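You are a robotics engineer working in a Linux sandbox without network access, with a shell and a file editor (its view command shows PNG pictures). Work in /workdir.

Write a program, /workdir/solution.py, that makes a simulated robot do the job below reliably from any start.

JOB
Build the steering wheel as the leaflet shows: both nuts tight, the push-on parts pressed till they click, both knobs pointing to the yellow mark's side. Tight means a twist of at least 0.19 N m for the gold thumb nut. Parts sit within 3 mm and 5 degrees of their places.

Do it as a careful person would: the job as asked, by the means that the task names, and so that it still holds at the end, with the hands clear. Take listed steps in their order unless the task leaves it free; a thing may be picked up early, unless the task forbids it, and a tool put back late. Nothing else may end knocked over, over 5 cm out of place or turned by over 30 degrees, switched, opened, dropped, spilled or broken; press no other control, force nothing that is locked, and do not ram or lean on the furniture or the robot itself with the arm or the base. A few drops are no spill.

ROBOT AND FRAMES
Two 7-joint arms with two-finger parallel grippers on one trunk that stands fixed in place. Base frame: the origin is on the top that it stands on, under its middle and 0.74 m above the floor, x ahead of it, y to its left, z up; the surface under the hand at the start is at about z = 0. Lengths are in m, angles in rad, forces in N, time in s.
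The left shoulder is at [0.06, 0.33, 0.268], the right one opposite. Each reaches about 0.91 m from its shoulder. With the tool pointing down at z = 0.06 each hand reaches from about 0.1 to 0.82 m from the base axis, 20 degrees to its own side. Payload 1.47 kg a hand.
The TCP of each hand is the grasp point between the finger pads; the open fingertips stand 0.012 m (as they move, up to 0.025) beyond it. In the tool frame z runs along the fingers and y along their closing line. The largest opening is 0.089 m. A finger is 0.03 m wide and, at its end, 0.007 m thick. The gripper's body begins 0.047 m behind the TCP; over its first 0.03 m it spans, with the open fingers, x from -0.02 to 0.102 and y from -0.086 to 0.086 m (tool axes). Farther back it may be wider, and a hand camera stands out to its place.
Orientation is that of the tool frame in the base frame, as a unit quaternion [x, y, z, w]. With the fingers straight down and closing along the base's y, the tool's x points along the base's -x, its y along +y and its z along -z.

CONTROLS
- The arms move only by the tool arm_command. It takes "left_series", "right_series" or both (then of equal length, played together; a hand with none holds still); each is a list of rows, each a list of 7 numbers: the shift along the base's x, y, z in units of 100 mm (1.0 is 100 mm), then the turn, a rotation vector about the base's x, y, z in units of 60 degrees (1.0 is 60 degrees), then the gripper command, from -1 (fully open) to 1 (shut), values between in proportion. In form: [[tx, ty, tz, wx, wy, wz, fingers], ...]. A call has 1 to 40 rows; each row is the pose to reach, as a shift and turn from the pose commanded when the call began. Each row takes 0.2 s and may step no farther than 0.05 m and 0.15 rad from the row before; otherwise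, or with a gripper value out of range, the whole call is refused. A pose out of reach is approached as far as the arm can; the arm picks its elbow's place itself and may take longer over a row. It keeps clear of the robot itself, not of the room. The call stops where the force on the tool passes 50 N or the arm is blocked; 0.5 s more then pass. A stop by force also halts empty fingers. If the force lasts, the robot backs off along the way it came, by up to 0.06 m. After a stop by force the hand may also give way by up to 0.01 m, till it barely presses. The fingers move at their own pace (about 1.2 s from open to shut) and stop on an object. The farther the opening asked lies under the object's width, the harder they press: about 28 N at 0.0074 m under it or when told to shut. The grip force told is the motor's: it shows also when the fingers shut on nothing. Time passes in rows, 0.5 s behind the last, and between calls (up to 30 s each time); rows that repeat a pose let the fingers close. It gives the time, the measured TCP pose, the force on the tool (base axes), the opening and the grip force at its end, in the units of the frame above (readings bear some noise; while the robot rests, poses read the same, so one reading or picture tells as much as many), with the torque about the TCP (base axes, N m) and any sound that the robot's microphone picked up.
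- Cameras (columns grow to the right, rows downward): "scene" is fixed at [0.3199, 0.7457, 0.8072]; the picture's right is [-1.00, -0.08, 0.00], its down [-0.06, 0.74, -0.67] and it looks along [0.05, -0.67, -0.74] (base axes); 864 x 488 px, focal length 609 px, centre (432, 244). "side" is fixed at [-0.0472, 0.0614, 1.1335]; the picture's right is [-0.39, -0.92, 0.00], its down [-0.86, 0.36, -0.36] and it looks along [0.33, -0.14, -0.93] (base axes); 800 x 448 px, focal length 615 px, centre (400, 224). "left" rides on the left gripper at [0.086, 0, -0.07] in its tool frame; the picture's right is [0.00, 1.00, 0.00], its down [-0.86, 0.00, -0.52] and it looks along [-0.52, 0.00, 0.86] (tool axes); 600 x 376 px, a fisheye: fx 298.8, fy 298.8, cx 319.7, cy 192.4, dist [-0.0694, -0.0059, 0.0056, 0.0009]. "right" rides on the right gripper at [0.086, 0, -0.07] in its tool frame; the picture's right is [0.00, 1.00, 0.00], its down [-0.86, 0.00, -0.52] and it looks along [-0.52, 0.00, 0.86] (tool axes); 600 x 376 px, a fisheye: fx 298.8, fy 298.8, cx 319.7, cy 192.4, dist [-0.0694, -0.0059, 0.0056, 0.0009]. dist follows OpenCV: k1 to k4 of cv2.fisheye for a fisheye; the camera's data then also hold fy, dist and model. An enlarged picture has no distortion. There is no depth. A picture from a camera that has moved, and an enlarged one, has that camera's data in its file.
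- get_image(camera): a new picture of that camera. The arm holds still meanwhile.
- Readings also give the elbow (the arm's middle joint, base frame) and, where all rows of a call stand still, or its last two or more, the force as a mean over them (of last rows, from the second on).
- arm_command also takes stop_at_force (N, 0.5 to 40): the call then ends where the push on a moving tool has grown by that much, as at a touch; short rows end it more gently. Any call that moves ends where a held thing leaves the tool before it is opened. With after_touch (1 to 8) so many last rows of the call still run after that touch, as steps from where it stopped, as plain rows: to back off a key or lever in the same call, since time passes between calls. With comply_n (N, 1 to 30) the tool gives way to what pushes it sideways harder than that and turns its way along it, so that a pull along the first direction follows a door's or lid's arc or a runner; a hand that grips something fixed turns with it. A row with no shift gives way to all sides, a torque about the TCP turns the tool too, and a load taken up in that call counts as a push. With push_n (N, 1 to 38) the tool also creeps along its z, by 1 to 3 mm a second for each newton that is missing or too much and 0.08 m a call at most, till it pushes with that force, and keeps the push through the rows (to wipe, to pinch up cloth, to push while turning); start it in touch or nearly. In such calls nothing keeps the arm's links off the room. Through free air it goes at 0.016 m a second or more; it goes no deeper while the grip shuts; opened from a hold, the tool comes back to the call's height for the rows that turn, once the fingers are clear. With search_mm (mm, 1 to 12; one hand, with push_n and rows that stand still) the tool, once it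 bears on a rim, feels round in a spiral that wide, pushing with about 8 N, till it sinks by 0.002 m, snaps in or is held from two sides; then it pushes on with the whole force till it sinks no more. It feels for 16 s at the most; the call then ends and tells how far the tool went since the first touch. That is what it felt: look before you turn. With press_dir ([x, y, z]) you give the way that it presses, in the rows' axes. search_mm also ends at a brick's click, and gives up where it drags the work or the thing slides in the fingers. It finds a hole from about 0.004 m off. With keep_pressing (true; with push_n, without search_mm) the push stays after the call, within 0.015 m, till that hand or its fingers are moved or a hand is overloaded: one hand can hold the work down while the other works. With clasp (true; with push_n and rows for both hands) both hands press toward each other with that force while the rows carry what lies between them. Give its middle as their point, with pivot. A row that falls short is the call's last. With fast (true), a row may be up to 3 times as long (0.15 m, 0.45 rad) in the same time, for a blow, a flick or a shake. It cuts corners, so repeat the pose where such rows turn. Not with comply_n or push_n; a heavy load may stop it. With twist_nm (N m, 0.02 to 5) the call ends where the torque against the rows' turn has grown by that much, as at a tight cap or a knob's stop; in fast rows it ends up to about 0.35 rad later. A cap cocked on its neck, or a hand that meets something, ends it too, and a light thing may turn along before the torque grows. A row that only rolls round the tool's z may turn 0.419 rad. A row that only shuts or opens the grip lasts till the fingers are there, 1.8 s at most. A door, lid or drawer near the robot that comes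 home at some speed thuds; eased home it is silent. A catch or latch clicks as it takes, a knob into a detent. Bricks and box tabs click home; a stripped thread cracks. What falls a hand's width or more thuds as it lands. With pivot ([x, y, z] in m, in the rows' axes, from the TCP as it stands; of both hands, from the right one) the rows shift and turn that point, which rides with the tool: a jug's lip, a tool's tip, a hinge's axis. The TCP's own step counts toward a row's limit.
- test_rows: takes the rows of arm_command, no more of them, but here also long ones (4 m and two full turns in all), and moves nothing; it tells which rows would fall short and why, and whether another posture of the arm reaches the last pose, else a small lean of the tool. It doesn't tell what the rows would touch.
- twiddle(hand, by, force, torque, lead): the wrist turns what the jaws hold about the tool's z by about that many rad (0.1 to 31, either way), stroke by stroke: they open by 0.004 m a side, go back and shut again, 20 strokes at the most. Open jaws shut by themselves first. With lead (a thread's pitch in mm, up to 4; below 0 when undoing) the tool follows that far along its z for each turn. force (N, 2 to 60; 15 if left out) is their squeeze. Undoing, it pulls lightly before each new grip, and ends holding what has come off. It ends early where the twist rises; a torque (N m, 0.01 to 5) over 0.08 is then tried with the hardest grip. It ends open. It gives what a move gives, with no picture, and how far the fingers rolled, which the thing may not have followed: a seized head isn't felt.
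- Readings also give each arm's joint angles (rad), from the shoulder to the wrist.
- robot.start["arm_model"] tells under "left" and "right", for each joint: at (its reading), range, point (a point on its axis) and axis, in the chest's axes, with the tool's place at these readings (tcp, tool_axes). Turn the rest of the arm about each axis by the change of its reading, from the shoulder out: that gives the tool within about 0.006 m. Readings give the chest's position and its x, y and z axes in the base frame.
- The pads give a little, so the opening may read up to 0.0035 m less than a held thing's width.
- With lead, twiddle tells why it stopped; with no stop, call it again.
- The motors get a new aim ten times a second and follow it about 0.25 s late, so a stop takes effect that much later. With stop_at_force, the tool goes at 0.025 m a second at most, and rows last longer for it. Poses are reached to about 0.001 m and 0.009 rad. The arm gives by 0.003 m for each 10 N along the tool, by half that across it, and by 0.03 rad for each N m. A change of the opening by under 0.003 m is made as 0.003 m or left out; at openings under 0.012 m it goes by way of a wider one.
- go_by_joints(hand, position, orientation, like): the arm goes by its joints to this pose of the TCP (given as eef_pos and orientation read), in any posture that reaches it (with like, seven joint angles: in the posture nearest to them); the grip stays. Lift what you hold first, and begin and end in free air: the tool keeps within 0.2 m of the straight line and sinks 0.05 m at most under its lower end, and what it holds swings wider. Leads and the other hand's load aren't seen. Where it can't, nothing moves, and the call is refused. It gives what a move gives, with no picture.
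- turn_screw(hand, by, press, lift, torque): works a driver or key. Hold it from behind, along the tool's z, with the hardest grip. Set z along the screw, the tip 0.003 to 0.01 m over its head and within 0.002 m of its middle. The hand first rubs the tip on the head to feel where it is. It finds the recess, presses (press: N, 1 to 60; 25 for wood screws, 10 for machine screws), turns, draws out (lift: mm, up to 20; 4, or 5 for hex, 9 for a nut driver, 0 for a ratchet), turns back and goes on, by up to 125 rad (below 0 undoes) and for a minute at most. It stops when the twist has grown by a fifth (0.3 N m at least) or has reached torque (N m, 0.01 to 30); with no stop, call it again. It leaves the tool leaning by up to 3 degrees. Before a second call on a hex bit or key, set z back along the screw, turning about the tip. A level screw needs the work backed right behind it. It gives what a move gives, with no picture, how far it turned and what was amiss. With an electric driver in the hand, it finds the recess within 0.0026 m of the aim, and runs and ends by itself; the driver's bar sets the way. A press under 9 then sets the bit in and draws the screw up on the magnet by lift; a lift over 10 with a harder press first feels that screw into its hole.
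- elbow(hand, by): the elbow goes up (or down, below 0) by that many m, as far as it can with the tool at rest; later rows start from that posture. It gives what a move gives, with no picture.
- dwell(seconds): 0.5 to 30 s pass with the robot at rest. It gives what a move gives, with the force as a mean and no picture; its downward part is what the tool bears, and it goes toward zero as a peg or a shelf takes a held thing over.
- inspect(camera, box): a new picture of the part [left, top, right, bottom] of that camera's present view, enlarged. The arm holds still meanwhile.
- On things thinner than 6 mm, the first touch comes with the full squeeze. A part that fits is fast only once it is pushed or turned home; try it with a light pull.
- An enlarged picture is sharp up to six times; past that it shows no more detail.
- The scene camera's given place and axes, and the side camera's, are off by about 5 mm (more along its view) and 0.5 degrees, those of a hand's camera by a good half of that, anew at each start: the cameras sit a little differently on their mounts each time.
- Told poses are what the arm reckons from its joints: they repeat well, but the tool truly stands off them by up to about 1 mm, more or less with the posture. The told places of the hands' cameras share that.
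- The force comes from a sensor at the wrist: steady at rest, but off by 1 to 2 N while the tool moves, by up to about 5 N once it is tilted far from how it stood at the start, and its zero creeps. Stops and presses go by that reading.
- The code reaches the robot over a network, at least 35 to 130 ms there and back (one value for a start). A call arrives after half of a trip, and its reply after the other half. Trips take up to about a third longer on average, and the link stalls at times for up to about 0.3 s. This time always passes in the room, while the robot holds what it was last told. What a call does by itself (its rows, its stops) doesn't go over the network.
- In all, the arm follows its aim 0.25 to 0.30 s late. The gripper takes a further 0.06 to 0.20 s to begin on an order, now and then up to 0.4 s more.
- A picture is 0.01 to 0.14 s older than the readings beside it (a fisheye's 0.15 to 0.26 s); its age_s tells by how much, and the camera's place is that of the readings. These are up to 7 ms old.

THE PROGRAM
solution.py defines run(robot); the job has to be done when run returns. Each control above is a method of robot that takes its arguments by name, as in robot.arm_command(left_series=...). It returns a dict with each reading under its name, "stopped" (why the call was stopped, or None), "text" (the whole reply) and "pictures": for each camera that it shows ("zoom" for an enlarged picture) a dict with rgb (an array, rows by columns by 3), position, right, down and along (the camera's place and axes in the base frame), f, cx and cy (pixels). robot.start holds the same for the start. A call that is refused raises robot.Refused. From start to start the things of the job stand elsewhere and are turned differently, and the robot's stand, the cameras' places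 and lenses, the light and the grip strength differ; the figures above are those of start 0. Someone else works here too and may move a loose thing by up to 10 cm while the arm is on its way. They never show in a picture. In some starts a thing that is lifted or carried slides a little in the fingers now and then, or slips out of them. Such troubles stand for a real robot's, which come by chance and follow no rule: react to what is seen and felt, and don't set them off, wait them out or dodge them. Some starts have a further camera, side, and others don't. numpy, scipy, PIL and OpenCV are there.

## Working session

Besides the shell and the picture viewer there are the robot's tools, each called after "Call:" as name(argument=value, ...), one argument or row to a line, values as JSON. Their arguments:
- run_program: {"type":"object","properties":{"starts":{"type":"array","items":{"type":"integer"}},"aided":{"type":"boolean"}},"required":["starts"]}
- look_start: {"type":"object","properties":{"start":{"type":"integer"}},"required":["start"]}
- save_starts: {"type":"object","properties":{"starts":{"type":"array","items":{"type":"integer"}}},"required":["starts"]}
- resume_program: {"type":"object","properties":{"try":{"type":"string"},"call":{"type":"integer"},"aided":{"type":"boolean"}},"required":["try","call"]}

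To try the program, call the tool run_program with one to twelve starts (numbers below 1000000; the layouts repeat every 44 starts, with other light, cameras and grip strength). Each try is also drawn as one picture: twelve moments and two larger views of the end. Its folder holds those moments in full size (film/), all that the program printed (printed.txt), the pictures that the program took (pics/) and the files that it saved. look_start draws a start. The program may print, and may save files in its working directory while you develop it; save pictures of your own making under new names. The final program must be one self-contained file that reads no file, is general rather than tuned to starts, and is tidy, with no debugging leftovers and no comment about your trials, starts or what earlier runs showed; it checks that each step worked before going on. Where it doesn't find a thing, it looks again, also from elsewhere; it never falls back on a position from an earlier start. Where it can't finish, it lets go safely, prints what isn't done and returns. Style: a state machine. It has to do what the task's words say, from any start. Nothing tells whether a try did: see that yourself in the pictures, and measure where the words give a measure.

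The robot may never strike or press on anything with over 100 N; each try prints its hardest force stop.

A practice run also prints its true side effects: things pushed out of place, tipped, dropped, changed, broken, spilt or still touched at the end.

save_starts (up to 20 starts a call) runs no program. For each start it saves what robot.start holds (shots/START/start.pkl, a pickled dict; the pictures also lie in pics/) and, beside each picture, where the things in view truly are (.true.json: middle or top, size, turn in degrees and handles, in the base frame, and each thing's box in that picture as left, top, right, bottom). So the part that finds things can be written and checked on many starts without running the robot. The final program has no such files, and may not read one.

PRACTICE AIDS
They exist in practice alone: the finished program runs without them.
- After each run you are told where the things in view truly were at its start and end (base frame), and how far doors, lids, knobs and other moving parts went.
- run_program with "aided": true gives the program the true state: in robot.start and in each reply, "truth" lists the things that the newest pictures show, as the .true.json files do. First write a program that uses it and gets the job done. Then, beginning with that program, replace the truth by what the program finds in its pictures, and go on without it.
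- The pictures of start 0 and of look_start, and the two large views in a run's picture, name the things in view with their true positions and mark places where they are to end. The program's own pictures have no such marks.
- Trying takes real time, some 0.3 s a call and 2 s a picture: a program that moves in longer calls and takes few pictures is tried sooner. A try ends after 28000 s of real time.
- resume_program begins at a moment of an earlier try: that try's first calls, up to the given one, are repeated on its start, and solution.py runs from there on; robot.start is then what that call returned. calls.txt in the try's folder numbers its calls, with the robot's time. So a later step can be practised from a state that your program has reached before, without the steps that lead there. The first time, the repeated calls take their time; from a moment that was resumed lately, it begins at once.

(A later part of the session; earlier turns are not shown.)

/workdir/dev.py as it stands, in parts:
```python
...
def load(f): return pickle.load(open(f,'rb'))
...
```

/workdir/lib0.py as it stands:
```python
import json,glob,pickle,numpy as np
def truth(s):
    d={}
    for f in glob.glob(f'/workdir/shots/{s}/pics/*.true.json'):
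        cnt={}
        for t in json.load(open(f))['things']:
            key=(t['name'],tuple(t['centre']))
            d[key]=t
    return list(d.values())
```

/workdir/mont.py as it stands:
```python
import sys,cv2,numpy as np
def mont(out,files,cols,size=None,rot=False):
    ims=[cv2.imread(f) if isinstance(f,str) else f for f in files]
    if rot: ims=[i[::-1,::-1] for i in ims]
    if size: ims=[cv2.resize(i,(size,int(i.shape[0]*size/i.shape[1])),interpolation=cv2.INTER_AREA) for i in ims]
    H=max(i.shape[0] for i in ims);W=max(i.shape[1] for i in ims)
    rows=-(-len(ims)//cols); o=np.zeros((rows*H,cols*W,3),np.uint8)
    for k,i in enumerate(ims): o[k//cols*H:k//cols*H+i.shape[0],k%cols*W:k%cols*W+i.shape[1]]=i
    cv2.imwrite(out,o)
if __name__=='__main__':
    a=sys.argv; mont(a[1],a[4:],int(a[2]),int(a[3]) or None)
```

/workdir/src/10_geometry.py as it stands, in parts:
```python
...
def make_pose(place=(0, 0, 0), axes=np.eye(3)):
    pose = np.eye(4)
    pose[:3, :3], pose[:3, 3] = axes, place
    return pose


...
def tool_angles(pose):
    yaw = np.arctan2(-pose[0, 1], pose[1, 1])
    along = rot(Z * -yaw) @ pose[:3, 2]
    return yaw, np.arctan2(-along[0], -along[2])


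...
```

View /workdir/v/a.png

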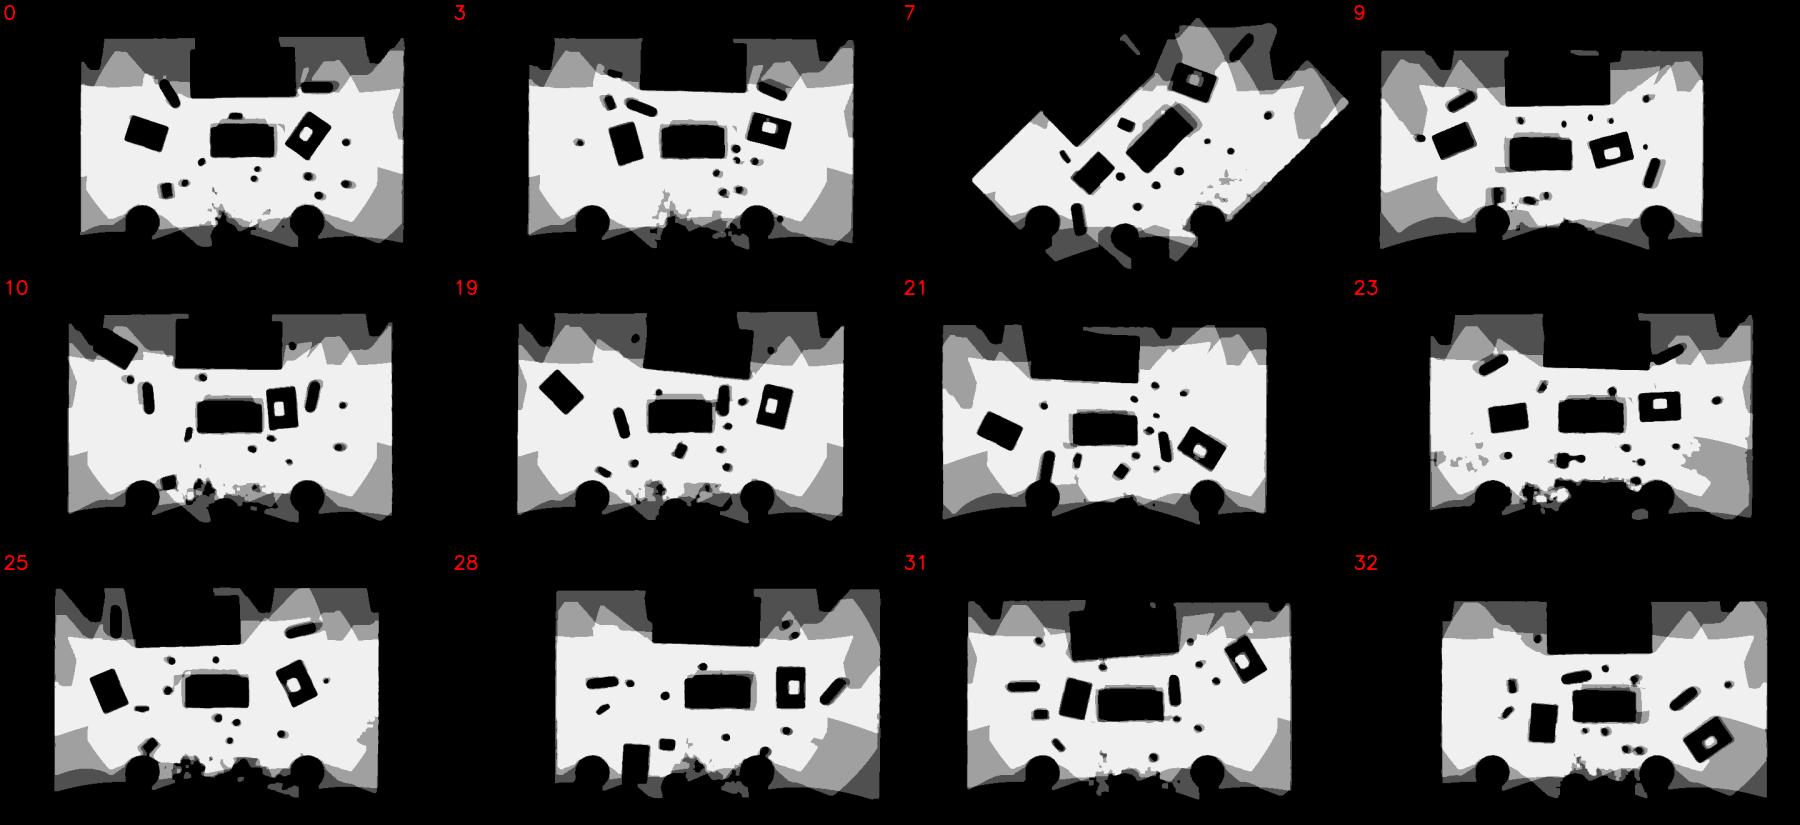

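```bash
cd /workdir && python3 - <<'E'
from dev import *
for s in range(34):
    st=load(f'shots/{s}/start.pkl'); o=[]
    for h in('left','right'):
        m=st['arm_model'][h]; q=np.array(st[h+'_joint angles']); P=make_pose(st[h+'_eef_pos'],Rotation.from_quat(st[h+'_orientation']).as_matrix())
        o+=[m['axis'][0][2],m['axis'][6][2],np.round(q,1),np.round(P[:3,3],2),round(tool_angles(P)[0]/DEG),round(abs(q-m['at']).max(),3)]
    if s<8 or s==26: print(s,*o,st['chest position'])
    else: print(s,o[0],o[1],o[3],o[6],o[7],o[9],end=' | ')
E
```

```text
0 -1.0 1.0 [ 0.9 -0.3 -0.2  1.9 -0.1  1.5 -2.5] [0.38 0.1  0.37] 0 0.001 1.0 -1.0 [ 1.3 -0.7 -0.8  2.3 -0.5  1.5 -2.4] [ 0.39 -0.24  0.3 ] 0 0.001 [-0.0001, 0.0, 0.268]
1 -1.0 1.0 [ 0.7 -0.4 -0.3  2.2 -0.1  1.3 -2.7] [0.41 0.2  0.29] 0 0.001 1.0 -1.0 [ 1.1 -0.4 -0.4  2.1 -0.2  1.4 -2.4] [ 0.37 -0.12  0.32] 0 0.001 [0.0001, -0.0001, 0.268]
2 -1.0 1.0 [ 1.1 -0.6 -0.9  2.2 -0.5  1.4 -2.8] [0.45 0.36 0.29] 0 0.001 1.0 -1.0 [ 0.4  0.1  0.2  1.8 -0.   1.3 -2.5] [ 0.46 -0.03  0.28] 0 0.001 [0.0002, -0.0001, 0.268]
3 -1.0 1.0 [ 1.1 -0.4 -0.4  2.1 -0.2  1.5 -2.4] [0.36 0.14 0.36] 0 0.001 1.0 -1.0 [ 1.1 -0.4 -0.4  2.1 -0.2  1.4 -2.4] [ 0.37 -0.13  0.33] 0 0.001 [-0.0, -0.0001, 0.268]
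4 -1.0 1.0 [ 1.1 -0.5 -0.4  2.2 -0.2  1.4 -2.4] [0.36 0.16 0.33] 0 0.001 1.0 -1.0 [ 1.1 -0.5 -0.4  2.2 -0.2  1.4 -2.4] [ 0.36 -0.14  0.32] 0 0.001 [0.0, 0.0002, 0.2682]
5 -1.0 1.0 [ 0.6 -0.6 -0.4  2.2 -0.2  1.5 -2.8] [0.36 0.29 0.34] 0 0.001 1.0 -1.0 [ 0.8 -0.3  0.1  1.9  0.   1.5 -2.3] [ 0.32 -0.03  0.38] 0 0.001 [0.0002, -0.0, 0.268]
6 -1.0 1.0 [ 1.2 -0.7 -0.6  2.1 -0.4  1.6 -2.5] [0.37 0.27 0.36] 0 0.001 1.0 -1.0 [ 0.7 -0.2  0.   2.1  0.   1.3 -2.5] [ 0.39 -0.06  0.29] 0 0.001 [0.0001, 0.0001, 0.268]
7 -1.0 1.0 [ 1.3 -0.5 -0.7  2.2 -0.3  1.3 -2.5] [0.42 0.2  0.29] 0 0.001 1.0 -1.0 [ 1.1 -0.4 -0.7  2.2 -0.3  1.3 -2.5] [ 0.42 -0.2   0.28] 0 0.001 [-0.0001, 0.0001, 0.268]
8 -1.0 1.0 [0.4  0.28 0.33] 1.0 -1.0 [ 0.5  -0.09  0.33] | 9 -1.0 1.0 [0.35 0.35 0.32] 1.0 -1.0 [ 0.49 -0.03  0.29] | 10 -1.0 1.0 [0.38 0.27 0.34] 1.0 -1.0 [ 0.37 -0.14  0.36] | 11 -1.0 1.0 [0.37 0.38 0.34] 1.0 -1.0 [ 0.46 -0.03  0.38] | 12 -1.0 1.0 [0.43 0.41 0.28] 1.0 -1.0 [ 0.46 -0.03  0.35] | 13 -1.0 1.0 [0.35 0.4  0.35] 1.0 -1.0 [0.38 0.08 0.38] | 14 -1.0 1.0 [0.37 0.14 0.36] 1.0 -1.0 [ 0.36 -0.16  0.37] | 15 -1.0 1.0 [0.36 0.41 0.37] 1.0 -1.0 [ 0.51 -0.03  0.27] | 16 -1.0 1.0 [0.43 0.18 0.3 ] 1.0 -1.0 [ 0.36 -0.16  0.32] | 17 -1.0 1.0 [0.38 0.26 0.29] 1.0 -1.0 [ 0.38 -0.11  0.34] | 18 -1.0 1.0 [0.36 0.16 0.35] 1.0 -1.0 [ 0.44 -0.23  0.36] | 19 -1.0 1.0 [0.38 0.27 0.32] 1.0 -1.0 [ 0.49 -0.06  0.28] | 20 -1.0 1.0 [0.36 0.29 0.32] 1.0 -1.0 [ 0.32 -0.03  0.37] | 21 -1.0 1.0 [0.36 0.39 0.33] 1.0 -1.0 [0.39 0.04 0.34] | 22 -1.0 1.0 [0.37 0.14 0.35] 1.0 -1.0 [ 0.37 -0.12  0.3 ] | 23 -1.0 1.0 [0.43 0.17 0.29] 1.0 -1.0 [ 0.35 -0.17  0.36] | 24 -1.0 1.0 [0.43 0.31 0.28] 1.0 -1.0 [ 0.43 -0.16  0.28] | 25 -1.0 1.0 [0.32 0.4  0.37] 1.0 -1.0 [ 0.46 -0.02  0.34] | 26 -1.0 1.0 [ 0.9 -0.5 -0.3  2.2 -0.2  1.4 -2.5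] [0.35 0.17 0.32] 0 0.001 1.0 -1.0 [ 1.  -0.4 -0.4  2.1 -0.2  1.5 -2.4] [ 0.36 -0.14  0.35] 0 0.001 [0.0001, 0.0001, 0.268]
27 -1.0 1.0 [0.36 0.14 0.37] 1.0 -1.0 [ 0.35 -0.17  0.36] | 28 -1.0 1.0 [0.37 0.13 0.34] 1.0 -1.0 [ 0.42 -0.18  0.31] | 29 -1.0 1.0 [0.38 0.09 0.38] 1.0 -1.0 [ 0.37 -0.28  0.33] | 30 -1.0 1.0 [0.38 0.26 0.34] 1.0 -1.0 [ 0.45 -0.11  0.29] | 31 -1.0 1.0 [0.35 0.17 0.37] 1.0 -1.0 [ 0.38 -0.1   0.35] | 32 -1.0 1.0 [0.43 0.17 0.27] 1.0 -1.0 [ 0.42 -0.19  0.31] | 33 -1.0 1.0 [0.45 0.45 0.28] 1.0 -1.0 [0.46 0.03 0.31] | 
```

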